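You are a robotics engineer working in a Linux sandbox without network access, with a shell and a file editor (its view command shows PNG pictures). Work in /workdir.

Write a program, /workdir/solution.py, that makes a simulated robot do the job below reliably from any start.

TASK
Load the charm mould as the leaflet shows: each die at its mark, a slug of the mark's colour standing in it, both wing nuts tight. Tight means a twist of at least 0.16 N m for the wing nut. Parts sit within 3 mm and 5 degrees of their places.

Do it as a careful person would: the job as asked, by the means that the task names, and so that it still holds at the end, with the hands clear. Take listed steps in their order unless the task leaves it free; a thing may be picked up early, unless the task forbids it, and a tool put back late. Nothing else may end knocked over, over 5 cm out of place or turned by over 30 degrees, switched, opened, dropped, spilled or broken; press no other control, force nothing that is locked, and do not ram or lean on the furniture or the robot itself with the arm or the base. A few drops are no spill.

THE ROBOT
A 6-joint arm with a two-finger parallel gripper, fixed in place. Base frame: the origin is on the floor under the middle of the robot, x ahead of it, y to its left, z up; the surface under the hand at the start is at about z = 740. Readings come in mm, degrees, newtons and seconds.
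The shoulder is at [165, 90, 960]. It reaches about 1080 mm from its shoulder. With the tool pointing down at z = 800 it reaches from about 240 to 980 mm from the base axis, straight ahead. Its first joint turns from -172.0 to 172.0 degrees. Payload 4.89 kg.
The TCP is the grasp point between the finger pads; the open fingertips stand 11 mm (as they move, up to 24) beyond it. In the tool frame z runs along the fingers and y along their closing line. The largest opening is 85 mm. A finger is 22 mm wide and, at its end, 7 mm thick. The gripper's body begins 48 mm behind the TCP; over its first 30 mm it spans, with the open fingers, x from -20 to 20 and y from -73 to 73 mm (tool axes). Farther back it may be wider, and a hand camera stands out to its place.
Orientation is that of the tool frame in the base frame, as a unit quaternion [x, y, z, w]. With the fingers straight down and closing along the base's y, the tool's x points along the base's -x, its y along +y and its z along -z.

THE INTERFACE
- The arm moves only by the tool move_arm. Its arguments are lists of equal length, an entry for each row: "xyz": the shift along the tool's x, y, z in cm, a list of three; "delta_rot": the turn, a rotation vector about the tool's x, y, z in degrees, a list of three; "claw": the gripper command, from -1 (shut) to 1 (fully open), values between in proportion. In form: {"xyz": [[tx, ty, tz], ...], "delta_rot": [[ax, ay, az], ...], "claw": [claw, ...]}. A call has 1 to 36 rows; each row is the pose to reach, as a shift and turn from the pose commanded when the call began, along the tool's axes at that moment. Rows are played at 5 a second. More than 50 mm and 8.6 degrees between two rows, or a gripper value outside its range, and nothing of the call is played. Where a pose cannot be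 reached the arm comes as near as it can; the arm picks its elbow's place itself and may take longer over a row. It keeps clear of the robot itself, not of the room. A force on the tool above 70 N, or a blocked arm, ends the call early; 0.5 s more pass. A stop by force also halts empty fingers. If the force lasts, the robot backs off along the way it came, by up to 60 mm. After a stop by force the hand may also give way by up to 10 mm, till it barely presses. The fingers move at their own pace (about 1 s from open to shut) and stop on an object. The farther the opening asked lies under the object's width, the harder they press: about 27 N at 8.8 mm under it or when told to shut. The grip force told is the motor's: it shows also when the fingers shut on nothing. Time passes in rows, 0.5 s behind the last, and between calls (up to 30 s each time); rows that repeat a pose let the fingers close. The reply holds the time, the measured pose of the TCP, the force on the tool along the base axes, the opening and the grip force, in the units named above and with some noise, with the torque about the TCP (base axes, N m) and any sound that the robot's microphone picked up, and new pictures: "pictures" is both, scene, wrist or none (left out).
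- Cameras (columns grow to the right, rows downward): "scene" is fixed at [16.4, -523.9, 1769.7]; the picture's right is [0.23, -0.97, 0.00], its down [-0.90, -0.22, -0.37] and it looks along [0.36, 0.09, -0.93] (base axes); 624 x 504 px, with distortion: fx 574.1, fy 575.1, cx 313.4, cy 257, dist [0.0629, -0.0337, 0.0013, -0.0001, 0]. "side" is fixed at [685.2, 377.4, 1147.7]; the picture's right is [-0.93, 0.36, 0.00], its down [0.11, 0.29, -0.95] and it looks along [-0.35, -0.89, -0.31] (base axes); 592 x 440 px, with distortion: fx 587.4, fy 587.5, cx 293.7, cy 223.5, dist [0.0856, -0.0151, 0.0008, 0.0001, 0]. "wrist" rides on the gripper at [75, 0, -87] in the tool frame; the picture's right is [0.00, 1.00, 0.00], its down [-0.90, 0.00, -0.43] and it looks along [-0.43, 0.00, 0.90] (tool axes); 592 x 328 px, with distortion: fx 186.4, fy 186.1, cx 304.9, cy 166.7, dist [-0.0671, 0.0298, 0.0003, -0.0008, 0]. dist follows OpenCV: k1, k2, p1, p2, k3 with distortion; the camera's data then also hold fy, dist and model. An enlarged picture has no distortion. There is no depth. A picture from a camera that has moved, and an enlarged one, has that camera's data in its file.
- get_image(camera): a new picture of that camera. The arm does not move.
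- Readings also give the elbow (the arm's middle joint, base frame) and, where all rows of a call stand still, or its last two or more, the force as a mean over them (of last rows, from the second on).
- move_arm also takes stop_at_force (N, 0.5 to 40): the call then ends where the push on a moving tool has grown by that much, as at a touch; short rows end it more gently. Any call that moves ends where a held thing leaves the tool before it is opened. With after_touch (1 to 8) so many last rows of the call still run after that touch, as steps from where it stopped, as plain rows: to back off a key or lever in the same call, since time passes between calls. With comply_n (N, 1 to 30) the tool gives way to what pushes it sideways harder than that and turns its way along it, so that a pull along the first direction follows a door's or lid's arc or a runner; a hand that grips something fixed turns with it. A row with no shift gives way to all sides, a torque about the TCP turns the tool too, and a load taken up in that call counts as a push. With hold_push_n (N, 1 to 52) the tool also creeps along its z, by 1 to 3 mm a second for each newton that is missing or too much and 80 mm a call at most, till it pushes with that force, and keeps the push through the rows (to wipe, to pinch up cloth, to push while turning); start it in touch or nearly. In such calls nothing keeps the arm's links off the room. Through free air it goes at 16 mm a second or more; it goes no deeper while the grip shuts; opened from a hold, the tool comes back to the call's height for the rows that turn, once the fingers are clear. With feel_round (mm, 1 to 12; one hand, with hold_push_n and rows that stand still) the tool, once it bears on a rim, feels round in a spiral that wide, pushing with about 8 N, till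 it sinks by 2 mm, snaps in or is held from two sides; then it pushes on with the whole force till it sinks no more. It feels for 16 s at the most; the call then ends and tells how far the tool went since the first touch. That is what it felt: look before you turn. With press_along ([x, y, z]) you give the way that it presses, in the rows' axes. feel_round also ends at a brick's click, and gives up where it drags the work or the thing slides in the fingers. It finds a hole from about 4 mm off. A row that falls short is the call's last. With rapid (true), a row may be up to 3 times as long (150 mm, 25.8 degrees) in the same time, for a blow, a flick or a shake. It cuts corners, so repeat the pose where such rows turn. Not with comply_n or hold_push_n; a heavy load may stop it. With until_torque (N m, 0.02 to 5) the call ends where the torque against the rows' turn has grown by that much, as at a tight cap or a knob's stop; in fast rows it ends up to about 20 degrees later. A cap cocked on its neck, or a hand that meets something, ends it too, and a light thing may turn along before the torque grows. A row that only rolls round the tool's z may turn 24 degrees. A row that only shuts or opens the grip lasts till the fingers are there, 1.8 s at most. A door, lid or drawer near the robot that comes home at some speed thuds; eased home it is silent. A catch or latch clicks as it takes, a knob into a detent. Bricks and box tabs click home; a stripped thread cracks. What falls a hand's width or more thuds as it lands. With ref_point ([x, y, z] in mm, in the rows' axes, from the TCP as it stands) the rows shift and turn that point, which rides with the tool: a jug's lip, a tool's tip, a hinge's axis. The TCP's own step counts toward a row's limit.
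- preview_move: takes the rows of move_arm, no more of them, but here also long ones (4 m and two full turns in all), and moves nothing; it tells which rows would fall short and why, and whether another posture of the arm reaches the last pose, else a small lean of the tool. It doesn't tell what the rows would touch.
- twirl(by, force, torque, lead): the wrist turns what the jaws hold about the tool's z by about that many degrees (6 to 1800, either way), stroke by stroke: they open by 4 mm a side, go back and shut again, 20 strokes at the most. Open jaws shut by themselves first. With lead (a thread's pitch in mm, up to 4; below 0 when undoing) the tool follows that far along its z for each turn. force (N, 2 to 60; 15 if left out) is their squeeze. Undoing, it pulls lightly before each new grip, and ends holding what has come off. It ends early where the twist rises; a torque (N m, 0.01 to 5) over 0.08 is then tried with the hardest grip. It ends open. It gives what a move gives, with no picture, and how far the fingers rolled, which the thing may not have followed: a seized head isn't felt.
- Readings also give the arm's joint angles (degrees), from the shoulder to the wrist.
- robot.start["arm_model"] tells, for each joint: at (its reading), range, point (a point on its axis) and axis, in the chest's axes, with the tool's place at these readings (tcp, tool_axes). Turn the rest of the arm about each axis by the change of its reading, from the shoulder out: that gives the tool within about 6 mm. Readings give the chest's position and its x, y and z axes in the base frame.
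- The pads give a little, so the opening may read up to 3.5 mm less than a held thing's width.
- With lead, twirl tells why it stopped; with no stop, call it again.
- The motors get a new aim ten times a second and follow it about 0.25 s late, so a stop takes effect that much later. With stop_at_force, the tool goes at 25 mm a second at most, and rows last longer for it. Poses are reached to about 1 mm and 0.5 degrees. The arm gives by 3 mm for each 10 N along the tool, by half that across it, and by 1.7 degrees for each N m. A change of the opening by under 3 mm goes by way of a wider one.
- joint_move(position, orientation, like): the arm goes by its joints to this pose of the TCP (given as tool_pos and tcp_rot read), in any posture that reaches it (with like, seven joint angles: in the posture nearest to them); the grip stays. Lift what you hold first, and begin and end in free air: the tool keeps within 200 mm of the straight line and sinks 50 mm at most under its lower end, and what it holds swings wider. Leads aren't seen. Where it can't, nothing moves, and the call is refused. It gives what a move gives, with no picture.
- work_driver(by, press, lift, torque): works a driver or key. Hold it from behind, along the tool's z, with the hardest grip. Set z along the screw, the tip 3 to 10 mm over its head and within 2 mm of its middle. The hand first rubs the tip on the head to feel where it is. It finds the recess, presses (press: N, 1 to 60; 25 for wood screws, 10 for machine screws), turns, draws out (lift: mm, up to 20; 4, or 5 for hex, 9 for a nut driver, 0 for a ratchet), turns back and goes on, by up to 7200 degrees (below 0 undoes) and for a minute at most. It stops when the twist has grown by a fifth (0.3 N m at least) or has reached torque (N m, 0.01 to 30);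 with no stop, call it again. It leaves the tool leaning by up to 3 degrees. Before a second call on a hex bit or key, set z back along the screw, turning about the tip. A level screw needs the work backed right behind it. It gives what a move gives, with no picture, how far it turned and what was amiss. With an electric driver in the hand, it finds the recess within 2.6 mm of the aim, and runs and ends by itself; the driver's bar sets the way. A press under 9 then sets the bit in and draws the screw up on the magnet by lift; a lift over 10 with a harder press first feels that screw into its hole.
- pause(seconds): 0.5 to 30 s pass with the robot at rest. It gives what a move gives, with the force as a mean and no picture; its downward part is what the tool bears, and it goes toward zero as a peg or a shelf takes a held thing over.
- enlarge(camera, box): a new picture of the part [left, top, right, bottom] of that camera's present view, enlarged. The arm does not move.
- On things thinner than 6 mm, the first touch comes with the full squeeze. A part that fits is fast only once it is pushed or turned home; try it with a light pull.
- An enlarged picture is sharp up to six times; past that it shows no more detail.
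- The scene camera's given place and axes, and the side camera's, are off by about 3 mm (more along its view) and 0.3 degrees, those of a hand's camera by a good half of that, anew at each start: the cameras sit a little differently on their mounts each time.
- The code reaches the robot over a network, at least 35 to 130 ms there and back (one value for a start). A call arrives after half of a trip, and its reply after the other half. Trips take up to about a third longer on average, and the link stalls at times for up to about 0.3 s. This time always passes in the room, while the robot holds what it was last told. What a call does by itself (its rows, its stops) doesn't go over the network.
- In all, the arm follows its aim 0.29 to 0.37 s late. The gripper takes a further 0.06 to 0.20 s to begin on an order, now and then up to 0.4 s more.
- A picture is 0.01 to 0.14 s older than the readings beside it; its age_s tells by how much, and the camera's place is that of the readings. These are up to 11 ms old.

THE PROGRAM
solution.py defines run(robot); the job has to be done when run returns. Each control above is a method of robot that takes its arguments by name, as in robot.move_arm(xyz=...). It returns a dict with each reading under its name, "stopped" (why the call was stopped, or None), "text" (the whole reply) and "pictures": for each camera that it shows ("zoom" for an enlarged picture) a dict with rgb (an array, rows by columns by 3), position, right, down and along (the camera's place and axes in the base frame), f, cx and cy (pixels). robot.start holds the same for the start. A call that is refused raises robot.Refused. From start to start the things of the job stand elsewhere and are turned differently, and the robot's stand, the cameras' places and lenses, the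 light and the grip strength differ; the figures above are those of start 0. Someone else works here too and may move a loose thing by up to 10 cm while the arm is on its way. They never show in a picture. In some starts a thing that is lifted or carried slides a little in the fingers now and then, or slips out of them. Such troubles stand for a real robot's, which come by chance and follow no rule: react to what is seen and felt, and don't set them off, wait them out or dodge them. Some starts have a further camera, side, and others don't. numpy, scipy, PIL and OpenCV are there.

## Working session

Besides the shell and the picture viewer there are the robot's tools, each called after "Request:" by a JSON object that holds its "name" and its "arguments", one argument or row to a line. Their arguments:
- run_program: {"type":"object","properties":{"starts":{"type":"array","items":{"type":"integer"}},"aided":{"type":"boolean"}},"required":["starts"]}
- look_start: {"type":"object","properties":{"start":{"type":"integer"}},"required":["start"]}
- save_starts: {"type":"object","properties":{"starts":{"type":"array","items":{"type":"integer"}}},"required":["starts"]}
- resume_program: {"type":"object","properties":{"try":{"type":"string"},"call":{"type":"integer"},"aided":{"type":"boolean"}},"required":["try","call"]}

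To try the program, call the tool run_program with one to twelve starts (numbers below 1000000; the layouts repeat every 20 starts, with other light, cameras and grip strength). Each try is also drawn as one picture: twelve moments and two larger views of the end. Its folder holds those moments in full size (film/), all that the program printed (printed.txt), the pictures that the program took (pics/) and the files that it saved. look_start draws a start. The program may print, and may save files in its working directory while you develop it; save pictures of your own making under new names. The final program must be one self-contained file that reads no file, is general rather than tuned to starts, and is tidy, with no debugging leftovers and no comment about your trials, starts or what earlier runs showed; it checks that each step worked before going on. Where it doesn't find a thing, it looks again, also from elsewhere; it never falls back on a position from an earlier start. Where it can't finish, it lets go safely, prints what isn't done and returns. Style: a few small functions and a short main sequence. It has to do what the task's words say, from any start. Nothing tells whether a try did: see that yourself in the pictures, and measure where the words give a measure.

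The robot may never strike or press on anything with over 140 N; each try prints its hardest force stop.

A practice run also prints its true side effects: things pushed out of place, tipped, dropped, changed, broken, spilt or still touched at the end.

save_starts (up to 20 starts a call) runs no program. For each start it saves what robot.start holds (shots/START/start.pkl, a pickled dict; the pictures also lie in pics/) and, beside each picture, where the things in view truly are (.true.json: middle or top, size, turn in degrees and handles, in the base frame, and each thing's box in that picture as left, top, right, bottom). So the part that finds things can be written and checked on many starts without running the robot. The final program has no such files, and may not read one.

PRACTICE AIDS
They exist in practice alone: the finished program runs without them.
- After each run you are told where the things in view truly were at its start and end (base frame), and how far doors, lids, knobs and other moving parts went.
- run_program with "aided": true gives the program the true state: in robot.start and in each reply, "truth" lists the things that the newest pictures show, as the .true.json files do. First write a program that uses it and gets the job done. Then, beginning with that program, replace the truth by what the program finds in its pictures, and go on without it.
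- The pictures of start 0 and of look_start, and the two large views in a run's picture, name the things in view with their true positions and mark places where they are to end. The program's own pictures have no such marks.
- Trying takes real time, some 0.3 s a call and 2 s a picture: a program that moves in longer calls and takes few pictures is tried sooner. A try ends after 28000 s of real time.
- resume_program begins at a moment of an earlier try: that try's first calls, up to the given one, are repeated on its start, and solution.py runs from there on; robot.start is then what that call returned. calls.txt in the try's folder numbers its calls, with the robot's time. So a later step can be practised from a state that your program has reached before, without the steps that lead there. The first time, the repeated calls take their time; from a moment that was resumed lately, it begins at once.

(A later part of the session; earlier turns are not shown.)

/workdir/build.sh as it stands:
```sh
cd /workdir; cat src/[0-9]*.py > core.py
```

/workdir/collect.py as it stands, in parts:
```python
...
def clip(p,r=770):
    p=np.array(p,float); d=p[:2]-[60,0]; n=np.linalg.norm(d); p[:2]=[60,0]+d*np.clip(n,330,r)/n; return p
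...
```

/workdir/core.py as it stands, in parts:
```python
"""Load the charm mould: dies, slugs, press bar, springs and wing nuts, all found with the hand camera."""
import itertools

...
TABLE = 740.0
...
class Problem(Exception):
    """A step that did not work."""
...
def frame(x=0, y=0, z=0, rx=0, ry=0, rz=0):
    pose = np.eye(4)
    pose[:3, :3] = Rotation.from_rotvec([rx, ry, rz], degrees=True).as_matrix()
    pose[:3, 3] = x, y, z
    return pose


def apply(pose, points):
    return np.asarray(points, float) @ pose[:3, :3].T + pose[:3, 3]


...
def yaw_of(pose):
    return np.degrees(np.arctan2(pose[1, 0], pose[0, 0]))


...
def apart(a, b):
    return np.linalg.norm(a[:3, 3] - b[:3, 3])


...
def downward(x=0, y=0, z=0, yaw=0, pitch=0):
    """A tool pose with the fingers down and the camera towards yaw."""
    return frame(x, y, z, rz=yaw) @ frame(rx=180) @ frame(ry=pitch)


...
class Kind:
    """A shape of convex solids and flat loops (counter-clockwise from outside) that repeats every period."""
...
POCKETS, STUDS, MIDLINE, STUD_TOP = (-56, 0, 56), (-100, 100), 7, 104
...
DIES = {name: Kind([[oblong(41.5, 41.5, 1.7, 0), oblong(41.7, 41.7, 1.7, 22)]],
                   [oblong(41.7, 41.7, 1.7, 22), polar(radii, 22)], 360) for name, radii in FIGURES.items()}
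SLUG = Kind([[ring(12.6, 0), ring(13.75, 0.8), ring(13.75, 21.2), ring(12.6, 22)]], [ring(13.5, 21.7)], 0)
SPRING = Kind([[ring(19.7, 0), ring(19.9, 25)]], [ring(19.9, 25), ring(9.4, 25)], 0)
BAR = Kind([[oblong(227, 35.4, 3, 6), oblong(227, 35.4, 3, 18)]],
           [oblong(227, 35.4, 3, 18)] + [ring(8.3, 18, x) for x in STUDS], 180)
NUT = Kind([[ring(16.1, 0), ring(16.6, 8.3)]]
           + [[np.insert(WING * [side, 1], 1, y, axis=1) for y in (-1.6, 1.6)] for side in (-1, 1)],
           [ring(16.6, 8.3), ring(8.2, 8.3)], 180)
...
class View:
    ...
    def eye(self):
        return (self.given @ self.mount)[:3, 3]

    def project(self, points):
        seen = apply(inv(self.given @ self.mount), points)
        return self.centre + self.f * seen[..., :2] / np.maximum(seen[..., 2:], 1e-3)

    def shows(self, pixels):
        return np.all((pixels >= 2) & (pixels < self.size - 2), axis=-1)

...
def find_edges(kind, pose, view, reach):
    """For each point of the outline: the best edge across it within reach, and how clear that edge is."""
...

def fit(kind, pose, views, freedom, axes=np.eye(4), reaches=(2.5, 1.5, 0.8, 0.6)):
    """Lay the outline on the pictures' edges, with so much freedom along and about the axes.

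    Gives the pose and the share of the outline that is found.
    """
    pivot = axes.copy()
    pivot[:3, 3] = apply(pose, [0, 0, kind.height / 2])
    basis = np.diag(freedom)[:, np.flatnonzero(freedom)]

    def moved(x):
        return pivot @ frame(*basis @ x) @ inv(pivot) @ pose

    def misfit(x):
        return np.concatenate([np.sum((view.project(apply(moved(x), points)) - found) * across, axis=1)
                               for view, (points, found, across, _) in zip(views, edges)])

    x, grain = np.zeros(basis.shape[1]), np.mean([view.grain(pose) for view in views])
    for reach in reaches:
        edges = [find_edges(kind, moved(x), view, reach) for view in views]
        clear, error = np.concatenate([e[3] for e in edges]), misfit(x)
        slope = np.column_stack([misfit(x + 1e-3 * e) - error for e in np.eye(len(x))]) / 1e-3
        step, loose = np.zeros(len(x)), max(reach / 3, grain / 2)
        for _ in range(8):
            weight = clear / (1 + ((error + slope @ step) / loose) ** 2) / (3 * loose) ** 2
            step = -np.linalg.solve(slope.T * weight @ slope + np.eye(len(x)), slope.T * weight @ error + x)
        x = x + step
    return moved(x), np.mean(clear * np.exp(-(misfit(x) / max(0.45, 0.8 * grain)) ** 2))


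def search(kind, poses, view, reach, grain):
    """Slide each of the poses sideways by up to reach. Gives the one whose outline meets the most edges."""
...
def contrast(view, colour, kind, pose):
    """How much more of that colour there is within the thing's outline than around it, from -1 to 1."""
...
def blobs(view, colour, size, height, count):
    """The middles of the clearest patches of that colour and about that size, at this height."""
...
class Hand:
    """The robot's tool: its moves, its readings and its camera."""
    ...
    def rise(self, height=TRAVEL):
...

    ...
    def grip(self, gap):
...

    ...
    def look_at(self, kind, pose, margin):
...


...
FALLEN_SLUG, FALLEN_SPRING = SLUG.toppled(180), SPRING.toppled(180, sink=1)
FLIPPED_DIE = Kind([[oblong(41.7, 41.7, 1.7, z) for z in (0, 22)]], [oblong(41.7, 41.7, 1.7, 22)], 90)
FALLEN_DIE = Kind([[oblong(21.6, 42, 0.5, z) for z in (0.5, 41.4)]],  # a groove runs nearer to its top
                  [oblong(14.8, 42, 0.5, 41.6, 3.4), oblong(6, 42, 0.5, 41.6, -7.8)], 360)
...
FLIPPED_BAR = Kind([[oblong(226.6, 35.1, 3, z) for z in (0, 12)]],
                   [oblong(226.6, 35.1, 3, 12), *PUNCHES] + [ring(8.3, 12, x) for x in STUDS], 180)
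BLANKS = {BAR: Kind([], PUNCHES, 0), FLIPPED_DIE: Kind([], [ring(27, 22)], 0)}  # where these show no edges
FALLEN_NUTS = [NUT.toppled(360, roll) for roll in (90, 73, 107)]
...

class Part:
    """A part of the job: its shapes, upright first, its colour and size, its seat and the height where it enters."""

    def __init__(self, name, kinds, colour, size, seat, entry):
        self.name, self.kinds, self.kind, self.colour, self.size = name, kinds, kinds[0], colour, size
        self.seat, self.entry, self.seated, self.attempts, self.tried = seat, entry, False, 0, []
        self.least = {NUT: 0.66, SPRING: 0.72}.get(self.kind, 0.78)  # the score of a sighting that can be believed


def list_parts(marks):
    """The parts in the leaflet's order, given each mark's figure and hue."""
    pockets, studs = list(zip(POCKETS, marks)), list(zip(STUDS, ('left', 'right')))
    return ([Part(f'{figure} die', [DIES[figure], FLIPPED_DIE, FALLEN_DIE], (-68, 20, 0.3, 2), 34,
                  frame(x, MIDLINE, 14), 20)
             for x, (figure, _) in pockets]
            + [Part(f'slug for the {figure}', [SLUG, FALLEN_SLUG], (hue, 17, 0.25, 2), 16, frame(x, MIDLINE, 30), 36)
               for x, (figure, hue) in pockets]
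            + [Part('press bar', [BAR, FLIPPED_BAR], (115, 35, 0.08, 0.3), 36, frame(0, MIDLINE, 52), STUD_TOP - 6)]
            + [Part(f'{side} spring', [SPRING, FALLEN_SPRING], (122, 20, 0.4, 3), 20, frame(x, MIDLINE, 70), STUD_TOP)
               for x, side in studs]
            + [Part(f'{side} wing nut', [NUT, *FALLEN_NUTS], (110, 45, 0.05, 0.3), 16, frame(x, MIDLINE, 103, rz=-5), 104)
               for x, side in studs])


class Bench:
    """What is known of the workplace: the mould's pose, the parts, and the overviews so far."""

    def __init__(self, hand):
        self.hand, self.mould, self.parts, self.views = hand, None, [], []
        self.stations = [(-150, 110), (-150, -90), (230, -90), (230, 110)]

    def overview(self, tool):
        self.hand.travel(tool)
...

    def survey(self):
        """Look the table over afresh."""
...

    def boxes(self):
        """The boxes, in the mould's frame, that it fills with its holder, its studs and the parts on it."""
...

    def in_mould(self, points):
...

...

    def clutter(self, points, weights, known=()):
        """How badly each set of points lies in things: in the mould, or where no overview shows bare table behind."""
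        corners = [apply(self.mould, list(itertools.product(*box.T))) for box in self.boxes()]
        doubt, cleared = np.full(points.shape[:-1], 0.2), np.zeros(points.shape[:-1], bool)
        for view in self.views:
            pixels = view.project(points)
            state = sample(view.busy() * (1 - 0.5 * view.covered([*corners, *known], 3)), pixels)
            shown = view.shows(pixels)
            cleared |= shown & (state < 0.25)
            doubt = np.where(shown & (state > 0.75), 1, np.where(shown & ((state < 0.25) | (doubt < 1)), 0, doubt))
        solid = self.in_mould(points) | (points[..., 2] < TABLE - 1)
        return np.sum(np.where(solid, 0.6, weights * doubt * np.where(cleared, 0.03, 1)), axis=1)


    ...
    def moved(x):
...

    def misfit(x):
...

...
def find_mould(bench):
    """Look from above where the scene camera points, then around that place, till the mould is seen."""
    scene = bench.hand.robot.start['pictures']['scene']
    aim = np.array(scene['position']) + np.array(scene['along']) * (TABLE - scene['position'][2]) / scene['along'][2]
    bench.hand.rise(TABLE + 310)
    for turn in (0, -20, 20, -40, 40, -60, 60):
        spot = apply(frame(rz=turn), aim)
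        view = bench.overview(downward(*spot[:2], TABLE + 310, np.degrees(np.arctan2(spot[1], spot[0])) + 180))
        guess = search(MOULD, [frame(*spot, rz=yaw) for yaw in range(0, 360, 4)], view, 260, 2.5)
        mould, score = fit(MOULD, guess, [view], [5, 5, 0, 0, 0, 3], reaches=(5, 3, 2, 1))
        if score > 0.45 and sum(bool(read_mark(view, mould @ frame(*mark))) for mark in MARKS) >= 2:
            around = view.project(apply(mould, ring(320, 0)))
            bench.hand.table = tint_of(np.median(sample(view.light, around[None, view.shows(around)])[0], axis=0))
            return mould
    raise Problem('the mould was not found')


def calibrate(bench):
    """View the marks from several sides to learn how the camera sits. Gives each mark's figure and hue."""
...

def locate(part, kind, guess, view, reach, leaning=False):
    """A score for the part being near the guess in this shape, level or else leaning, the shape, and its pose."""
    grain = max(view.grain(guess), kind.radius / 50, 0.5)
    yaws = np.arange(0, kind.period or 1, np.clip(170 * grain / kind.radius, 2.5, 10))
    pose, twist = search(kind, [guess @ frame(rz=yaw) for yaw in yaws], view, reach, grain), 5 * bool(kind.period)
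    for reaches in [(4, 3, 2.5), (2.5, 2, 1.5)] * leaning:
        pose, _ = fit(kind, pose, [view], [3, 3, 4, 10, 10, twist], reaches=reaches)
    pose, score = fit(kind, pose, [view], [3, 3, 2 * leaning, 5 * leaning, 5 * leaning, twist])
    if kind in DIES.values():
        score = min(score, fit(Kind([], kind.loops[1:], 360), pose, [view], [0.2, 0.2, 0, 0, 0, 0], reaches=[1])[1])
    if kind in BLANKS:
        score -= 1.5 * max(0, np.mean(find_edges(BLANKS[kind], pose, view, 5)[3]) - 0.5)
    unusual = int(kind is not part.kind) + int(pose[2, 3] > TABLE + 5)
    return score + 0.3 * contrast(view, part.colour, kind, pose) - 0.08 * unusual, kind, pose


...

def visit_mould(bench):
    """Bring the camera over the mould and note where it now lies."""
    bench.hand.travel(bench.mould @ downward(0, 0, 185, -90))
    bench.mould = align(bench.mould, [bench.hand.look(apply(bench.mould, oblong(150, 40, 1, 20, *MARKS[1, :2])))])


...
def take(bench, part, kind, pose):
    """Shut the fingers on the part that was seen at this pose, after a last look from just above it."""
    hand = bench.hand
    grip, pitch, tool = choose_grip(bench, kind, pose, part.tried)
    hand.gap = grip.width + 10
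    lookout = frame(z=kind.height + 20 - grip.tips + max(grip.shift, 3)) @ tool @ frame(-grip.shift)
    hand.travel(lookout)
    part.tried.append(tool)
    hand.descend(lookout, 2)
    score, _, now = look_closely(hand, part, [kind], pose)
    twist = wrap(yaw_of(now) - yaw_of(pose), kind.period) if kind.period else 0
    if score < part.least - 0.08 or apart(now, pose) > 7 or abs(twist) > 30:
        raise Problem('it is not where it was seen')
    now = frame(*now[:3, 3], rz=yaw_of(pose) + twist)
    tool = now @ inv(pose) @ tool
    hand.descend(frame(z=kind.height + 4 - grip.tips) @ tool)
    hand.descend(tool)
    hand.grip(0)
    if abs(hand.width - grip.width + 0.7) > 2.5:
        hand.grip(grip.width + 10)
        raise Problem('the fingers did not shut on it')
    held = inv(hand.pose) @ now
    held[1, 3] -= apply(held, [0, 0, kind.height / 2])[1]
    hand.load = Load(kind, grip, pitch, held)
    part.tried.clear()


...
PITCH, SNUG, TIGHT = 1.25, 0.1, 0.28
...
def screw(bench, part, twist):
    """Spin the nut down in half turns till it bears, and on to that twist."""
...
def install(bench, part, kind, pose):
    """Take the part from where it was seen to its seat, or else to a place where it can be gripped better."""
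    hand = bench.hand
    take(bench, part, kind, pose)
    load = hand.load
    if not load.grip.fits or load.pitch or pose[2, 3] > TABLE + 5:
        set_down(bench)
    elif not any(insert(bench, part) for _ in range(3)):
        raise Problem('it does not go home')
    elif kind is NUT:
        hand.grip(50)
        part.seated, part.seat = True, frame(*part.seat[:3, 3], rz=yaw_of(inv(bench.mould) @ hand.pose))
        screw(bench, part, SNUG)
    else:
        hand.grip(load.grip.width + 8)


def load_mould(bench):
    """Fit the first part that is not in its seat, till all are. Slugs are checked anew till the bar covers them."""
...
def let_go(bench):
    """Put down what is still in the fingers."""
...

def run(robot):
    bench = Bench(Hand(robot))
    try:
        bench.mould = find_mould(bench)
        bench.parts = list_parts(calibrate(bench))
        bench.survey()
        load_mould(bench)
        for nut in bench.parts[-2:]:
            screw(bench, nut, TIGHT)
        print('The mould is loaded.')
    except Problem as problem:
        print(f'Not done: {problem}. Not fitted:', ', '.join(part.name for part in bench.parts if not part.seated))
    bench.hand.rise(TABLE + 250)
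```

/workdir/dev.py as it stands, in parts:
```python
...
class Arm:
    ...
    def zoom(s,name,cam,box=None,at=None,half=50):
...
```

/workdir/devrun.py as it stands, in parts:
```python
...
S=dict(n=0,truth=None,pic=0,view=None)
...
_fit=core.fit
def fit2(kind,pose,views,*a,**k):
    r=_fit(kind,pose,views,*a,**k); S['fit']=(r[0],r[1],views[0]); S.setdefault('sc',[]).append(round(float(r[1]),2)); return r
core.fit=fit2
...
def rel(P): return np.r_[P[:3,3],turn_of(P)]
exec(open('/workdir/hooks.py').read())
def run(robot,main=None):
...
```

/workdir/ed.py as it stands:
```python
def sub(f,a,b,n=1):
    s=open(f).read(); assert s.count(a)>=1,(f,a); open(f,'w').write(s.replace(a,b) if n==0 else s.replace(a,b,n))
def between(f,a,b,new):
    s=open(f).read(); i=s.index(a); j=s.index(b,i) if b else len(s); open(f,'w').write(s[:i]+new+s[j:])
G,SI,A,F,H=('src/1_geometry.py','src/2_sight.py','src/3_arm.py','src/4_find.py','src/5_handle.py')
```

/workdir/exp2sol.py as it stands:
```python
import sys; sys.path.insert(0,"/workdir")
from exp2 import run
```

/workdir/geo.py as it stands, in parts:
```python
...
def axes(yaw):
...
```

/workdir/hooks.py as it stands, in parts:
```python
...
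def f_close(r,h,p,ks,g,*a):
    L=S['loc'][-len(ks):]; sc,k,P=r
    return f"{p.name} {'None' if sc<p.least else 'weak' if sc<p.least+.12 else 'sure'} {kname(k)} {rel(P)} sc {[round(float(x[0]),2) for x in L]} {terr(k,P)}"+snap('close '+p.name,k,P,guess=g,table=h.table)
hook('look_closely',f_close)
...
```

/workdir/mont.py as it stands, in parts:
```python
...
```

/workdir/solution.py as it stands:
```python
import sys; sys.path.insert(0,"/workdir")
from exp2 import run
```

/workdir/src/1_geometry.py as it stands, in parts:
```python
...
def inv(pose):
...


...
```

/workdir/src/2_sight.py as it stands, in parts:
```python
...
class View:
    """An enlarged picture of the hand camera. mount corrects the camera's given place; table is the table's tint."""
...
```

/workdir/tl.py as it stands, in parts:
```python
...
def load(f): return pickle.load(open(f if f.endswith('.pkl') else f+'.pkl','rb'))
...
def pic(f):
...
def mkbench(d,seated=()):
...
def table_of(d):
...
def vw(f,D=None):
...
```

View /workdir/v/a.png

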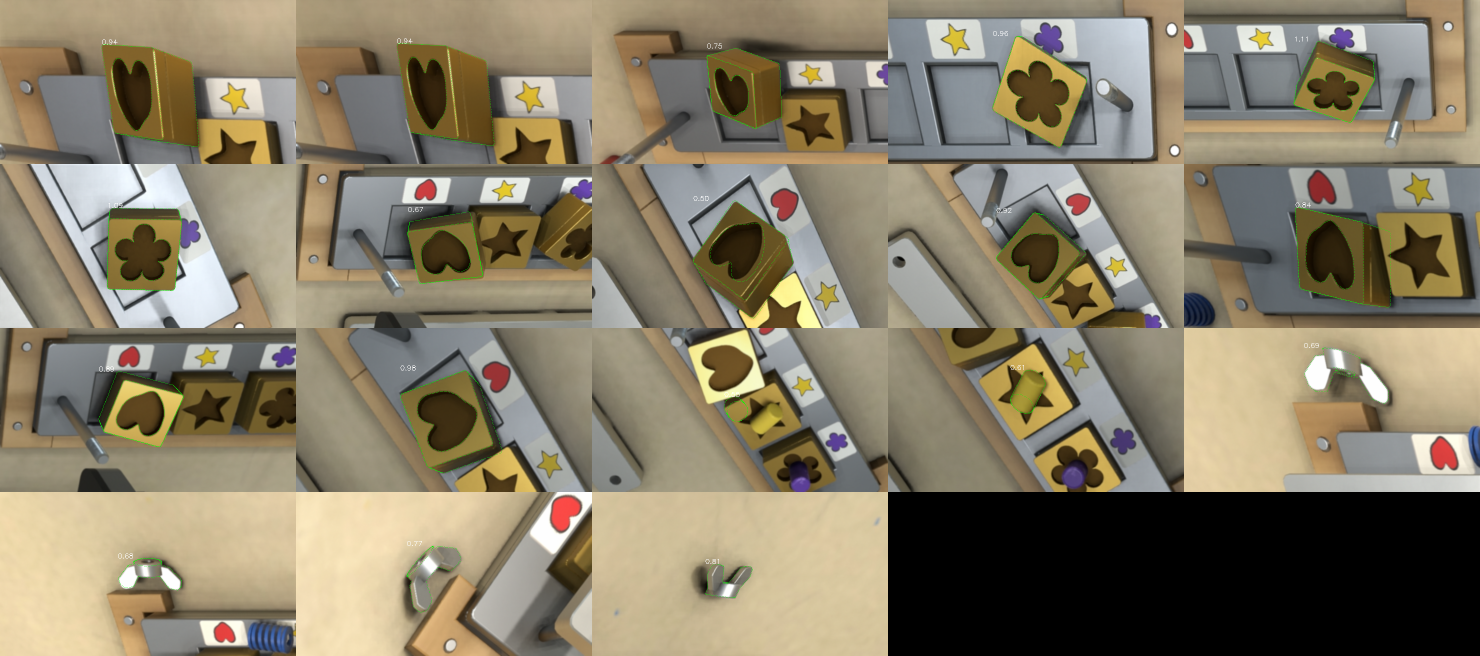

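```bash
cd /workdir && python3 - <<'EOF'
from ed import *
between(F,"class Part:","class Bench:",'''class Part:
    """A part of the job: its shapes, upright first, its colour and size, its seat and the height where it enters."""

    def __init__(self, name, kinds, colour, size, seat, entry):
        self.name, self.kinds, self.kind, self.colour, self.size = name, kinds, kinds[0], colour, size
        self.seat, self.entry, self.seated, self.astray, self.attempts, self.tried = seat, entry, False, False, 0, []

    @property
    def least(self):
        """The score of a sighting that can be believed. A part that is astray may lean on things, and shows worse."""
        return {NUT: 0.66, SPRING: 0.72}.get(self.kind, 0.78) - 0.06 * self.astray


def list_parts(marks):
    """The parts in the leaflet's order, given each mark's figure and hue."""
    def seat(x, z):
        return frame(x, MIDLINE, z)

    brass, steel, plating, blue = (-68, 20, 0.3, 2), (115, 35, 0.08, 0.3), (110, 45, 0.05, 0.3), (122, 20, 0.4, 3)
    pockets, studs = list(zip(POCKETS, *zip(*marks))), list(zip(STUDS, ('left', 'right')))
    return ([Part(f'{figure} die', [DIES[figure], FLIPPED_DIE, FALLEN_DIE], brass, 34, seat(x, 14), 20)
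             for x, figure, _ in pockets]
            + [Part(f'slug for the {figure}', [SLUG, FALLEN_SLUG], (hue, 17, 0.25, 2), 16, seat(x, 30), 36)
               for x, figure, hue in pockets]
            + [Part('press bar', [BAR, FLIPPED_BAR], steel, 36, seat(0, 52), STUD_TOP - 6)]
            + [Part(f'{side} spring', [SPRING, FALLEN_SPRING], blue, 20, seat(x, 70), STUD_TOP) for x, side in studs]
            + [Part(f'{side} wing nut', [NUT, *FALLEN_NUTS], plating, 16, seat(x, 103) @ frame(rz=-5), STUD_TOP)
               for x, side in studs])


''')
sub(F,'''    def clutter(self''','''    def ledges(self):
        """Places on top of the mould, along its midline."""
        for x in range(-100, 101, 20):
            top = max(high[2] for low, high in self.boxes() if low[0] <= x <= high[0])
            yield frame(*apply(self.mould, [x, MIDLINE, top]))

    def clutter(self''')
between(F,"def locate(","def visit_mould(",'''def locate(part, kind, guess, view, reach):
    """A score for the part being near the guess in this shape, the shape, and the level pose nearest to its own."""
    grain = max(view.grain(guess), kind.radius / 50, 0.5)
    yaws = np.arange(0, kind.period or 1, np.clip(170 * grain / kind.radius, 2.5, 10))
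    pose = search(kind, [guess @ frame(rz=yaw) for yaw in yaws], view, reach, grain)
    freedom = [3, 3, *np.multiply([3, 9, 9], part.astray), 5 * bool(kind.period)]
    for reaches in [(4, 3, 2.5), (2.5, 2, 1.5)] * part.astray + [(2.5, 1.5, 0.8, 0.6)]:
        pose, score = fit(kind, pose, [view], freedom, reaches)
    if kind in DIES.values():
        score = min(score, fit(Kind([], kind.loops[1:], 360), pose, [view], [0.2, 0.2, 0, 0, 0, 0], [1])[1])
    if kind in BLANKS:
        score -= 1.5 * max(0, np.mean(find_edges(BLANKS[kind], pose, view, 5)[3]) - 0.5)
    x, y, z = apply(pose, [0, 0, kind.height / 2]) - [0, 0, kind.height / 2]
    score += 0.3 * contrast(view, part.colour, kind, pose) - 0.08 * (int(kind is not part.kind) + int(z > TABLE + 5))
    return score, kind, frame(x, y, max(z, TABLE), rz=yaw_of(pose))


def best(sightings):
    return max(sightings, key=lambda sighting: sighting[0], default=(0, None, None))


def look_closely(hand, part, kinds, guess):
    """The part's best score, shape and pose in an enlarged picture of that place."""
    view = hand.look_at(kinds[0], guess, 12)
    leans = [(0, 0)] + [(20, 0), (-20, 0), (0, 20), (0, -20)] * part.astray
    return best(locate(part, kind, guess @ frame(0, 0, 0, *lean), view, 12) for kind in kinds for lean in leans)


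def candidates(bench, part, view):
    """The likeliest poses for the part in an overview."""
    spots = blobs(view, part.colour, part.size, TABLE + 0.6 * part.kind.height, 8)
    places = [place for spot in spots for place in bench.places(view, spot)]
    places += [place for place in bench.ledges() if part.astray and view.shows(view.project(place[:3, 3]))]
    guesses = [best(locate(part, kind, place, view, max(10, kind.radius - 15)) for kind in part.kinds)
               for place in places]
    return [pose for score, _, pose in sorted(guesses, key=lambda guess: -guess[0])
            if score > 0.5 and not bench.in_mould(apply(pose, [0, 0, 10]))][:3]


def find(bench, part):
    """Go the rounds of the overviews till a close look shows the part. Gives its shape and pose."""
    bench.hand.gap = 85
    for number, (spread, yaw) in enumerate([(1, -90), (0.5, -30), (1.3, -150), (1.3, None), (0.4, -90), (1, -30)]):
        seen, part.astray = [], number > 3
        for x, y in list(bench.stations):
            aim = (yaw, 0) if yaw else (np.degrees(np.arctan2(y, x)), 25)
            view = bench.overview(bench.mould @ downward(x * spread, min(y * spread, 110), 290, *aim))
            for guess in candidates(bench, part, view):
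                seen.append(look_closely(bench.hand, part, part.kinds, guess))
                if seen[-1][0] > part.least + 0.12 * (1 + part.astray):
                    bench.stations.sort(key=lambda station: station != (x, y))
                    return seen[-1][1:]
        if best(seen)[0] > part.least:
            return best(seen)[1:]
    raise Problem(f'the {part.name} was not found')


''')
sub(SI,'''def fit(kind, pose, views, freedom, axes=np.eye(4), reaches=(2.5, 1.5, 0.8, 0.6)):
    """Lay the outline on the pictures' edges, with so much freedom along and about the axes.

    Gives the pose and the share of the outline that is found.
    """
    pivot = axes.copy()
    pivot[:3, 3] = apply(pose, [0, 0, kind.height / 2])
    basis = np.diag(freedom)[:, np.flatnonzero(freedom)]
''','''def fit(kind, pose, view, freedom, reaches=(2.5, 1.5, 0.8, 0.6)):
    """Lay the outline on the picture's edges, with so much freedom along and about the base's axes.

    Gives the pose and the share of the outline that is found.
    """
    pivot = frame(*apply(pose, [0, 0, kind.height / 2]))
    basis = np.diag(freedom)[:, np.flatnonzero(freedom)]
''')
sub(SI,'''        return np.concatenate([np.sum((view.project(apply(moved(x), points)) - found) * across, axis=1)
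                               for view, (points, found, across, _) in zip(views, edges)])

    x, grain = np.zeros(basis.shape[1]), np.mean([view.grain(pose) for view in views])
    for reach in reaches:
        edges = [find_edges(kind, moved(x), view, reach) for view in views]
        clear, error = np.concatenate([e[3] for e in edges]), misfit(x)
''','''        return np.sum((view.project(apply(moved(x), points)) - found) * across, axis=1)

    x, grain = np.zeros(basis.shape[1]), view.grain(pose)
    for reach in reaches:
        points, found, across, clear = find_edges(kind, moved(x), view, reach)
        error = misfit(x)
''')
for f in (F,H): sub(f,", [view], ",", view, ",0)
sub(H,"or apart(now, pose) > 7 or","or apart(now, pose) > 7 + 5 * part.astray or")
sub(H,"if not load.grip.fits or load.pitch or pose[2, 3] > TABLE + 5:","if not load.grip.fits or load.pitch or part.astray or pose[2, 3] > TABLE + 5:")
between(H,"def run(robot)",None,'''def run(robot):
    bench, loose = Bench(Hand(robot)), ['left', 'right']
    try:
        bench.mould = find_mould(bench)
        bench.parts = list_parts(calibrate(bench))
        bench.survey()
        load_mould(bench)
        for nut in bench.parts[-2:]:
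            screw(bench, nut, TIGHT)
            loose.pop(0)
        bench.hand.rise(TABLE + 250)
        print('The mould is loaded and both wing nuts are tight.')
    except Problem as problem:
        missing = [part.name for part in bench.parts if not part.seated] if bench.parts else ['all parts']
        print(f'Stopped: {problem}. Not fitted: {missing}. Wing nuts not tightened: {loose}.')
        with contextlib.suppress(Problem):
            let_go(bench)
            bench.hand.rise(TABLE + 250)
''')
sub(G,"import itertools","import contextlib\nimport itertools")
sub('devrun.py',"""def fit2(kind,pose,views,*a,**k):
    r=_fit(kind,pose,views,*a,**k); S['fit']=(r[0],r[1],views[0]);""","""def fit2(kind,pose,view,*a,**k):
    r=_fit(kind,pose,view,*a,**k); S['fit']=(r[0],r[1],view);""")
sub('hooks.py',"""return f"{p.name} {'None' if""","""return f"{p.name} {'ASTRAY ' if p.astray else ''}{'None' if""")
EOF
sh build.sh; grep -n "\[view\]\|fit(" core.py; awk 'length>120' core.py; python3 -c "import core"; ls runs/025_start309/k0[78]*nut*.pkl runs/025_start312/k0[78]*nut*.pkl runs/025_start313/k09*nut*.pkl | wc -l;  ls runs/025_start309/*giveup* runs/025_start312/*giveup* runs/025_start313/*giveup*
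```

```text
248:def fit(kind, pose, view, freedom, reaches=(2.5, 1.5, 0.8, 0.6)):
259:    def misfit(x):
265:        error = misfit(x)
266:        slope = np.column_stack([misfit(x + 1e-3 * e) - error for e in np.eye(len(x))]) / 1e-3
272:    return moved(x), np.mean(clear * np.exp(-(misfit(x) / max(0.45, 0.8 * grain)) ** 2))
647:    def misfit(x):
664:        mould, score = fit(MOULD, guess, view, [5, 5, 0, 0, 0, 3], reaches=(5, 3, 2, 1))
698:        pose, score = fit(kind, pose, view, freedom, reaches)
700:        score = min(score, fit(Kind([], kind.loops[1:], 360), pose, view, [0.2, 0.2, 0, 0, 0, 0], [1])[1])
757:    pose, score = fit(part.kind, seat, view, [1.5, 1.5, 0, 0, 0, bool(part.kind.period)])
827:    fits = [fit(kind, frame(z=-slide) @ pose, view, freedom, reaches=(1.2, 0.8, 0.6)) for slide in range(-2, 9, 2)]
116
runs/025_start309/k0741_giveup_right_spring.jpg
runs/025_start309/k0741_giveup_right_spring.pkl
runs/025_start309/k0884_giveup_right_wing_nut.jpg
runs/025_start309/k0884_giveup_right_wing_nut.pkl
runs/025_start312/k0869_giveup_right_wing_nut.jpg
runs/025_start312/k0869_giveup_right_wing_nut.pkl
runs/025_start313/k0826_giveup_right_spring.jpg
runs/025_start313/k0826_giveup_right_spring.pkl
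runs/025_start313/k0997_giveup_right_wing_nut.jpg
runs/025_start313/k0997_giveup_right_wing_nut.pkl
```

```bash
cd /workdir && export OMP_NUM_THREADS=1 OPENBLAS_NUM_THREADS=1; python3 - <<'EOF'
from ed import *
sub(F,"""            yield frame(*apply(self.mould, [x, MIDLINE, top]))
""","""            if top <= STUD_TOP:
                yield frame(*apply(self.mould, [x, MIDLINE, top]))
""")
sub(F,"if score > 0.5 and not bench.in_mould(apply(pose, [0, 0, 10]))][:3]","if score > 0.5 and not bench.in_mould(np.linspace(apply(pose, [0, 0, 10]), view.eye, 100)).any()][:3]")
EOF
sh build.sh; cat > t40.py <<'EOF'
from tl import *
import sys
for d,a,b in [('runs/025_start309',790,884),('runs/025_start312',780,869),('runs/025_start313',900,997)]:
    B,mount=mkbench(d); 
    for p in B.parts[:10]: p.seated=True
    p=B.parts[10]; p.astray=True; G=load(glob.glob(d+'/*giveup_right_wing_nut.pkl')[0])
    print(d,[(apply(inv(B.mould),t['centre']).round(),t['tilt']) for t in G['truth'] if 'nut' in t['name']])
    fs=[f for f in sorted(glob.glob(d+'/pics/*zoom.json')) if pic(f)['f']<340 and pic(f)['position'][2]>1090][-20:]
    n=0
    for f in fs:
        v=View(pic(f),mount,table_of(d)); e=apply(inv(B.mould),v.eye)
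        if abs(e[0])>170 or n>2: continue
        n+=1; t0=time.time(); C=candidates(B,p,v)
        print('  ',f[-14:],e.round(),[(apply(inv(B.mould),c[:3,3]).round(),round(best(locate(p,k,c,v,10) for k in p.kinds)[0],2)) for c in C],round(time.time()-t0))
    v=vw(d+'/x',G)
    for t in G['truth']:
        if 'nut' in t['name']:
            g=frame(*np.array(t['centre'])-[3,2,10]); r=best(locate(p,k,g,v,12) for k in p.kinds); print('   close',round(r[0],2),r[1] is NUT,r[2][:3,3]+[0,0,10]-t['centre'],v.grain(g))
EOF
timeout 560 python3 t40.py
```

```text
runs/025_start309 [(array([-100.,    8.,  113.]), 0), (array([-51.,  13.,  80.]), 0)]
   /836_zoom.json [-149.   39.  376.] [(array([-51.,  12.,  69.]), np.float64(0.54)), (array([-208.,  273.,    0.]), np.float64(0.66)), (array([-100.,   30.,   21.]), np.float64(0.54))] 28
   /839_zoom.json [-148. -168.  378.] [(array([30., 89.,  0.]), np.float64(0.56)), (array([-52.,  13.,  71.]), np.float64(0.68)), (array([-114.,  -16.,   70.]), np.float64(0.46))] 36
   /888_zoom.json [-149.   37.  378.] [(array([-508.,  281.,    0.]), np.float64(0.6)), (array([-207.,  276.,    0.]), np.float64(0.63)), (array([-326.,  291.,    2.]), np.float64(0.54))] 26
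   close -0.08 True [-15. -14.   0.] 0.2301987048900293
   close 0.45 False [-11.74  10.15  -0.42] 0.24477561333961334
runs/025_start312 [(array([-100.,    8.,  113.]), 0), (array([-55.,  -0.,  80.]), 0)]
   /836_zoom.json [-152. -165.  372.] [(array([-54.,  -1.,  68.]), np.float64(0.4)), (array([ 54., -34.,  20.]), np.float64(0.56)), (array([100.,  -8.,  69.]), np.float64(0.5))] 35
   /841_zoom.json [-148.   35.  375.] [(array([-54.,  -2.,  67.]), np.float64(0.54)), (array([-228.,  284.,    0.]), np.float64(0.63)), (array([-510.,  284.,    0.]), np.float64(0.24))] 28
   /886_zoom.json [-153. -166.  375.] [(array([-54.,  -0.,  68.]), np.float64(0.62))] 35
   close -0.08 True [-15. -14.   0.] 0.22776138608210914
   close 0.33 True [-1.19 -1.13  0.04] 0.23775134931931954
runs/025_start313 [(array([ 98.,   8., 113.]), 0), (array([-102.,    7.,  113.]), 0)]
   /891_zoom.json [-149. -166.  379.] [(array([32., 96., -0.]), np.float64(0.63)), (array([-327.,   93.,    1.]), np.float64(0.52))] 34
   /910_zoom.json [ -66. -123.  365.] [(array([-152., -124.,   -0.]), np.float64(0.82)), (array([  31., -368.,   -0.]), np.float64(0.62)), (array([  71., -154.,   -0.]), np.float64(0.59))] 25
   /914_zoom.json [-148.   37.  379.] [(array([137., 175.,   2.]), np.float64(0.69)), (array([-509.,  282.,   -0.]), np.float64(0.58))] 22
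   close -0.08 True [-15. -14.   0.] 0.22844113835868277
   close -0.08 True [-15. -14.   0.] 0.2289773736030624
```

```bash
cd /workdir && cp exp2sol.py solution.py
```

```text
(no output)
```

Request:
{"name": "run_program", "arguments": {
  "starts": [302,306,309,312],
  "aided": true
}}

```text
start 302: the program ran to its end; ended at 2827 s after 1360 calls; force stops 0; side effects: md bar was dropped, not set down; md heart was dropped, not set down; md star was dropped, not set down; md flower was dropped, not set down; picture: runs/026_start302/film.png
truly, at the start (base frame, mm): flower die middle [545.0, 344.0, 751.0], turned -5.0 degrees; plastic slug middle [665.0, -241.0, 751.0], turned 164.0 degrees; star die middle [393.0, 184.0, 751.0], turned 119.0 degrees; plastic slug middle [714.0, -38.0, 751.0], turned -170.0 degrees; heart die middle [684.0, 293.0, 751.0], turned 90.0 degrees; plastic slug middle [611.0, -135.0, 751.0], turned 66.0 degrees; press bar middle [659.0, 64.0, 749.0], turned -89.0 degrees; die spring middle [751.0, -14.0, 752.0], turned -87.0 degrees; die spring middle [737.0, -212.0, 752.0], turned 158.0 degrees; wing nut middle [697.0, -131.0, 750.0], turned -134.0 degrees; wing nut middle [656.0, -307.0, 750.0], turned -146.0 degrees; flower centre middle [530.0, 400.0, 746.0], turned -90.0 degrees; flower centre middle [530.0, 470.0, 746.0], turned -90.0 degrees; flower centre middle [530.0, 540.0, 746.0], turned -90.0 degrees; ladybird middle [600.0, 400.0, 746.0], turned -60.0 degrees; flower centre middle [600.0, 470.0, 746.0], turned -90.0 degrees
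truly, at the end (base frame, mm): flower die middle [561.0, 101.0, 765.0], turned -90.0 degrees; plastic slug middle [632.0, 81.0, 747.0], turned 173.0 degrees; star die middle [560.0, 45.0, 765.0], turned -90.0 degrees; plastic slug middle [561.0, 44.0, 781.0], turned 16.0 degrees; heart die middle [560.0, -11.0, 765.0], turned -90.0 degrees; plastic slug middle [561.0, -12.0, 781.0], turned -103.0 degrees; press bar middle [561.0, 45.0, 801.0], turned -90.0 degrees; die spring middle [560.0, -55.0, 823.0], turned -158.0 degrees; die spring middle [561.0, 145.0, 821.0], turned -117.0 degrees; wing nut middle [561.0, 145.0, 853.0], turned 174.0 degrees; wing nut middle [560.0, -55.0, 853.0], turned 175.0 degrees; mould base middle [554.0, 45.0, 792.0], turned -90.0 degrees; leaflet middle [909.0, 80.0, 873.0], turned -91.0 degrees; tall stem middle [750.0, 353.0, 818.0], turned -90.0 degrees; flower centre middle [530.0, 400.0, 746.0], turned -90.0 degrees; ladybird middle [600.0, 400.0, 746.0], turned -60.0 degrees
flower die: dropped
star die: dropped
star die: it slipped out of the fingers
star die: it slipped out of the fingers
heart die: dropped
slug for the flower: dropped
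slug for the flower: the hand met something on its way down
slug for the flower: the hand met something on its way down
slug for the flower: the hand met something on its way down
slug for the flower: the hand met something on its way down
slug for the flower: the hand met something on its way down
slug for the flower: the hand met something on its way down
slug for the flower: the hand met something on its way down
slug for the flower: the hand met something on its way down
slug for the flower: the hand met something on its way down
slug for the flower: the hand met something on its way down
slug for the flower: the hand met something on its way down
GIVE UP the slug for the flower could not be fitted
slug for the star: dropped
slug for the heart: dropped
slug for the heart: it is not where it was seen
slug for the heart: it is not where it was seen
press bar: dropped
press bar: it slipped out of the fingers
right spring: dropped
right spring: it is not where it was seen
left wing nut: dropped
right wing nut: it slipped out of the fingers

start 306: the program ran to its end; ended at 3226 s after 1186 calls; force stops 0; side effects: md star was dropped, not set down; md heart was dropped, not set down; md bar was dropped, not set down; md flower was dropped, not set down; picture: runs/026_start306/film.png
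truly, at the start (base frame, mm): flower die middle [491.0, -255.0, 751.0], turned 162.0 degrees; plastic slug middle [226.0, -578.0, 751.0], turned 150.0 degrees; star die middle [359.0, -287.0, 751.0], turned 85.0 degrees; plastic slug middle [257.0, -637.0, 751.0], turned -48.0 degrees; heart die middle [665.0, -411.0, 751.0], turned 0.0 degrees; plastic slug middle [329.0, -339.0, 751.0], turned 3.0 degrees; press bar middle [484.0, -630.0, 749.0], turned -139.0 degrees; die spring middle [366.0, -609.0, 752.0], turned 131.0 degrees; die spring middle [640.0, -508.0, 752.0], turned -58.0 degrees; wing nut middle [282.0, -783.0, 750.0], turned 73.0 degrees; wing nut middle [329.0, -725.0, 750.0], turned 2.0 degrees; flower centre middle [693.0, -198.0, 746.0], turned -135.0 degrees
truly, at the end (base frame, mm): flower die middle [502.0, -430.0, 765.0], turned -135.0 degrees; plastic slug middle [502.0, -431.0, 781.0], turned -47.0 degrees; star die middle [463.0, -470.0, 765.0], turned -135.0 degrees; plastic slug middle [464.0, -470.0, 781.0], turned -99.0 degrees; heart die middle [424.0, -509.0, 765.0], turned -135.0 degrees; plastic slug middle [424.0, -510.0, 781.0], turned -42.0 degrees; press bar middle [463.0, -470.0, 801.0], turned -135.0 degrees; die spring middle [533.0, -399.0, 822.0], turned 36.0 degrees; die spring middle [392.0, -542.0, 822.0], turned 87.0 degrees; wing nut middle [533.0, -399.0, 853.0], turned -43.0 degrees; wing nut middle [393.0, -541.0, 853.0], turned 130.0 degrees; mould base middle [458.0, -465.0, 792.0], turned -135.0 degrees; leaflet middle [660.0, -751.0, 873.0], turned -143.0 degrees; tall stem middle [815.0, -387.0, 818.0], turned -135.0 degrees; flower centre middle [693.0, -198.0, 746.0], turned -135.0 degrees; ladybird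 middle [742.0, -248.0, 746.0], turned -105.0 degrees
flower die: dropped
star die: dropped
heart die: dropped
heart die: it is not where it was seen
slug for the flower: dropped
slug for the star: dropped
press bar: dropped
press bar: it slipped out of the fingers
press bar: it slipped out of the fingers
press bar: it slipped out of the fingers
left spring: dropped
left wing nut: dropped
right wing nut: dropped
right wing nut: the fingers did not shut on it

start 309: the program ran to its end; ended at 4899 s after 2633 calls; force stops 0; side effects: none; picture: runs/026_start309/film.png
truly, at the start (base frame, mm): flower die middle [546.0, -269.0, 751.0], turned -76.0 degrees; plastic slug middle [431.0, -600.0, 751.0], turned -98.0 degrees; star die middle [634.0, -240.0, 751.0], turned -115.0 degrees; plastic slug middle [469.0, -662.0, 751.0], turned 52.0 degrees; heart die middle [673.0, -303.0, 751.0], turned -18.0 degrees; plastic slug middle [392.0, -485.0, 751.0], turned -3.0 degrees; press bar middle [671.0, -573.0, 749.0], turned -128.0 degrees; die spring middle [565.0, -583.0, 752.0], turned -111.0 degrees; die spring middle [425.0, -670.0, 752.0], turned 167.0 degrees; wing nut middle [395.0, -803.0, 750.0], turned -170.0 degrees; wing nut middle [363.0, -717.0, 750.0], turned 68.0 degrees; flower centre middle [764.0, -198.0, 746.0], turned -135.0 degrees; flower centre middle [813.0, -148.0, 746.0], turned -135.0 degrees; flower centre middle [863.0, -99.0, 746.0], turned -135.0 degrees; ladybird middle [813.0, -247.0, 746.0], turned -105.0 degrees; flower centre middle [863.0, -198.0, 746.0], turned -135.0 degrees
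truly, at the end (base frame, mm): flower die middle [574.0, -431.0, 765.0], turned -135.0 degrees; plastic slug middle [411.0, -486.0, 747.0], turned -13.0 degrees; star die middle [534.0, -470.0, 765.0], turned -135.0 degrees; plastic slug middle [532.0, -473.0, 781.0], turned -67.0 degrees; heart die middle [495.0, -509.0, 765.0], turned -135.0 degrees; plastic slug middle [506.0, -509.0, 781.0], turned -149.0 degrees; press bar middle [534.0, -470.0, 801.0], turned -135.0 degrees; die spring middle [605.0, -399.0, 820.0], turned 84.0 degrees; die spring middle [464.0, -540.0, 824.0], turned 157.0 degrees; wing nut middle [463.0, -541.0, 853.0], turned -50.0 degrees; wing nut middle [605.0, -399.0, 853.0], turned 130.0 degrees; mould base middle [529.0, -465.0, 792.0], turned -135.0 degrees; leaflet middle [769.0, -708.0, 873.0], turned -139.0 degrees; tall stem middle [886.0, -387.0, 818.0], turned -135.0 degrees; flower centre middle [764.0, -198.0, 746.0], turned -135.0 degrees; ladybird middle [813.0, -247.0, 746.0], turned -105.0 degrees
star die: dropped
slug for the flower: dropped
slug for the flower: the fingers did not shut on it
slug for the flower: the fingers did not shut on it
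slug for the flower: it slipped out of the fingers
slug for the flower: the fingers did not shut on it
slug for the flower: it slipped out of the fingers
slug for the flower: the fingers did not shut on it
slug for the flower: the fingers did not shut on it
slug for the flower: the fingers did not shut on it
slug for the flower: the fingers did not shut on it
slug for the flower: the fingers did not shut on it
slug for the flower: it slipped out of the fingers
GIVE UP the slug for the flower could not be fitted
slug for the star: dropped
left spring: dropped
left spring: it does not go home
left spring: it does not go home
While putting a part down: it slipped out of the fingers
left spring: it does not go home
left spring: it does not go home
left spring: it does not go home
left spring: it does not go home
left spring: it does not go home
GIVE UP the left spring could not be fitted
left wing nut: it slipped out of the fingers
right wing nut: dropped

start 312: the program ran to its end; ended at 2261 s after 1024 calls; force stops 0; side effects: md flower was dropped, not set down; md heart was dropped, not set down; md star was dropped, not set down; picture: runs/026_start312/film.png
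truly, at the start (base frame, mm): flower die middle [452.0, 284.0, 751.0], turned -137.0 degrees; plastic slug middle [618.0, -238.0, 751.0], turned -80.0 degrees; star die middle [428.0, 192.0, 751.0], turned -19.0 degrees; plastic slug middle [634.0, 52.0, 751.0], turned 179.0 degrees; heart die middle [736.0, 200.0, 751.0], turned -87.0 degrees; plastic slug middle [473.0, -44.0, 751.0], turned -130.0 degrees; press bar middle [568.0, -143.0, 749.0], turned 172.0 degrees; die spring middle [698.0, -62.0, 752.0], turned -72.0 degrees; die spring middle [572.0, -330.0, 752.0], turned -115.0 degrees; wing nut middle [670.0, -255.0, 750.0], turned -174.0 degrees; wing nut middle [481.0, -257.0, 750.0], turned -103.0 degrees; mould base middle [553.0, 45.0, 792.0], turned -90.0 degrees; flower centre middle [530.0, 400.0, 746.0], turned -90.0 degrees; ladybird middle [600.0, 400.0, 746.0], turned -60.0 degrees; tall stem middle [750.0, 353.0, 818.0], turned -90.0 degrees; short stem middle [750.0, 399.0, 798.0], turned -90.0 degrees
truly, at the end (base frame, mm): flower die middle [561.0, 102.0, 765.0], turned -90.0 degrees; plastic slug middle [562.0, 100.0, 781.0], turned 98.0 degrees; star die middle [561.0, 46.0, 765.0], turned -90.0 degrees; plastic slug middle [562.0, 43.0, 781.0], turned 79.0 degrees; heart die middle [561.0, -10.0, 765.0], turned -90.0 degrees; plastic slug middle [561.0, -12.0, 781.0], turned 57.0 degrees; press bar middle [561.0, 46.0, 801.0], turned 90.0 degrees; die spring middle [562.0, 146.0, 822.0], turned 48.0 degrees; die spring middle [561.0, -54.0, 822.0], turned -25.0 degrees; wing nut middle [561.0, 146.0, 853.0], turned 175.0 degrees; wing nut middle [561.0, -54.0, 853.0], turned 175.0 degrees; mould base middle [554.0, 46.0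, 792.0], turned -90.0 degrees; leaflet middle [908.0, 66.0, 873.0], turned -94.0 degrees; tall stem middle [750.0, 353.0, 818.0], turned -90.0 degrees; flower centre middle [530.0, 400.0, 746.0], turned -90.0 degrees; ladybird middle [600.0, 400.0, 746.0], turned -60.0 degrees
flower die: dropped
star die: dropped
heart die: dropped
heart die: the hand met something on its way down
heart die: the hand met something on its way down
slug for the flower: dropped
slug for the star: it slipped out of the fingers
slug for the heart: dropped
slug for the heart: it slipped out of the fingers
left spring: dropped
right spring: dropped
left wing nut: dropped
right wing nut: dropped
```

```bash
cd /workdir; grep -n "EXP dropped slug for the flower\|GIVE UP" runs/026_start302/log.txt runs/026_start309/log.txt | cut -c1-220; grep "EXP dropped left spring" runs/026_start309/log.txt | cut -c1-200
```

```text
runs/026_start302/log.txt:271:[290] EXP dropped slug for the flower near [([-70.0, 64.0, 7.0], 90, 126)]
runs/026_start302/log.txt:557:[637] GIVE UP the slug for the flower could not be fitted [([-70.0, 64.0, 7.0], 90, 126)]
runs/026_start309/log.txt:226:[229] EXP dropped slug for the flower near [([25.0, 7.0, 43.0], 56, 38)]
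runs/026_start309/log.txt:867:[1088] GIVE UP the slug for the flower could not be fitted [([97.0, -67.0, 8.0], 90, 122)]
runs/026_start309/log.txt:2244:[2461] GIVE UP the left spring could not be fitted [([-101.0, 8.0, 76.0], 4, -139), ([-126.0, -113.0, 14.0], 177, 23)]
[1246] EXP dropped left spring near []
```

```bash
cd /workdir; python3 ev.py runs/026_start302 285 400 | cut -c1-190; sed -n '/^\[3[0-3][0-9]\] choose_grip/,+14p' runs/026_start302/log.txt | cut -c1-200 | head -24; ls runs/026_start302/k03[0-3]*.jpg
```

```text
   [290] EXP dropped slug for the flower near [([-70.0, 64.0, 7.0], 90, 126)]
[314] find slug for the flower FALLEN_SLUG truth plastic slug d=[-0.19 -0.48 -0.12] yaw -87.8 tilt 90 sc [0.68, 0.85]
    w14 tips 2 fits False roll 39 stretch 568 lean 40 at [-70. 64. 0.]
   [319] take PROBLEM the hand met something on its way down
[346] find slug for the flower FALLEN_SLUG truth plastic slug d=[0.21 -0.19 -0.11] yaw -87.8 tilt 90 sc [0.67, 0.89]
    w14 tips 2 fits False roll 39 stretch 568 lean 40 at [-70. 65. 0.]
   [353] take PROBLEM the hand met something on its way down
[381] find slug for the flower FALLEN_SLUG truth plastic slug d=[0.58 -0.34 -0.11] yaw -87.8 tilt 90 sc [0.67, 0.87]
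    w14 tips 2 fits False roll 39 stretch 568 lean 40 at [-70. 65. 0.]
   [387] take PROBLEM the hand met something on its way down
[314] choose_grip FALLEN_SLUG w14 tips 2 fits False roll 39 stretch 568 lean 40 at [-70.  64.   0.] cpu 0.1
    [315] move_arm 13 {} t514.1 [629.4, 101.1, 925.2] j6 31.2 F[-0.1, -0.7, 0.9] T[0.01, 0.0, 0.01] g23.5 
    [316] move_arm 9 {'stop_at_force': 8} t519.8 [626.8, 100.9, 800.2] j6 31.1 F[-0.2, -0.2, 0.4] T[0.0, 0.02, -0.01] g23.5 
[317] look_closely slug for the flower sure FALLEN_SLUG [618.07 114.95 740.     0.     0.   125.96] sc [1.08] truth plastic slug d=[-0.27 -0.32 -0.12] yaw 90.0 tilt 90 est 0.0 cpu 0.1
    [318] move_arm 2 {'stop_at_force': 8} t521.5 [625.4, 103.8, 783.3] j6 33.2 F[-0.5, -0.2, -0.2] T[0.01, 0.02, -0.01] g23.5 
    [319] move_arm 2 {'stop_at_force': 8} t522.8 [625.3, 103.1, 776.0] j6 32.9 F[0.8, 0.0, -0.3] T[0.0, 0.01, -0.03] g23.5 stopped in row 2: the force on the tool changed by as much as was asked; the 
[319] take PROBLEM the hand met something on its way down
    [320] move_arm 3 {} t524.1 [625.2, 103.3, 795.7] j6 33.1 F[0.2, 0.4, -0.2] T[0.0, -0.02, 0.01] g23.5 
    [321] move_arm 4 {} t525.7 [623.5, 105.8, 925.0] j6 33.3 F[0.4, 0.6, 0.8] T[-0.02, -0.01, -0.04] g23.5 
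    [322] move_arm 13 {} t529.0 [467.0, -188.0, 1030.3] j6 -42.0 F[0.4, 0.7, -0.5] T[-0.02, -0.02, 0.02] g23.5 
    [324] move_arm 12 {} t532.2 [661.7, 199.0, 1027.3] j6 6.0 F[0.1, 0.2, -0.5] T[-0.02, 0.01, 0.02] g23.5 
    [326] move_arm 6 {} t534.3 [465.1, 189.6, 1031.2] j6 7.5 F[-0.5, -0.4, 0.3] T[0.04, -0.02, 0.01] g23.5 
    [328] move_arm 12 {} t537.6 [657.4, -185.7, 1028.1] j6 -29.7 F[-0.9, 0.4, 0.7] T[0.01, -0.02, -0.01] g23.5 
    [330] move_arm 8 {} t540.0 [557.9, 43.2, 926.5] j6 -10.4 F[-0.7, 0.4, 0.1] T[-0.03, -0.01, -0.03] g23.5 
[332] is_seated slug for the flower False 0.33 [-1.33 -0.2   0.    0.    0.   -0.  ] truth flower die d=[ 0.03  0.9  15.85] yaw -0.0 tilt 0 est 0.0 cpu 0.1
runs/026_start302/k0301_seat_slug_for_the_flower.jpg
runs/026_start302/k0304_close_slug_for_the_flower.jpg
runs/026_start302/k0307_close_slug_for_the_flower.jpg
runs/026_start302/k0310_close_slug_for_the_flower.jpg
runs/026_start302/k0313_close_slug_for_the_flower.jpg
runs/026_start302/k0314_close_slug_for_the_flower.jpg
runs/026_start302/k0317_close_slug_for_the_flower.jpg
runs/026_start302/k0332_seat_slug_for_the_flower.jpg
runs/026_start302/k0335_close_slug_for_the_flower.jpg
runs/026_start302/k0338_close_slug_for_the_flower.jpg
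```

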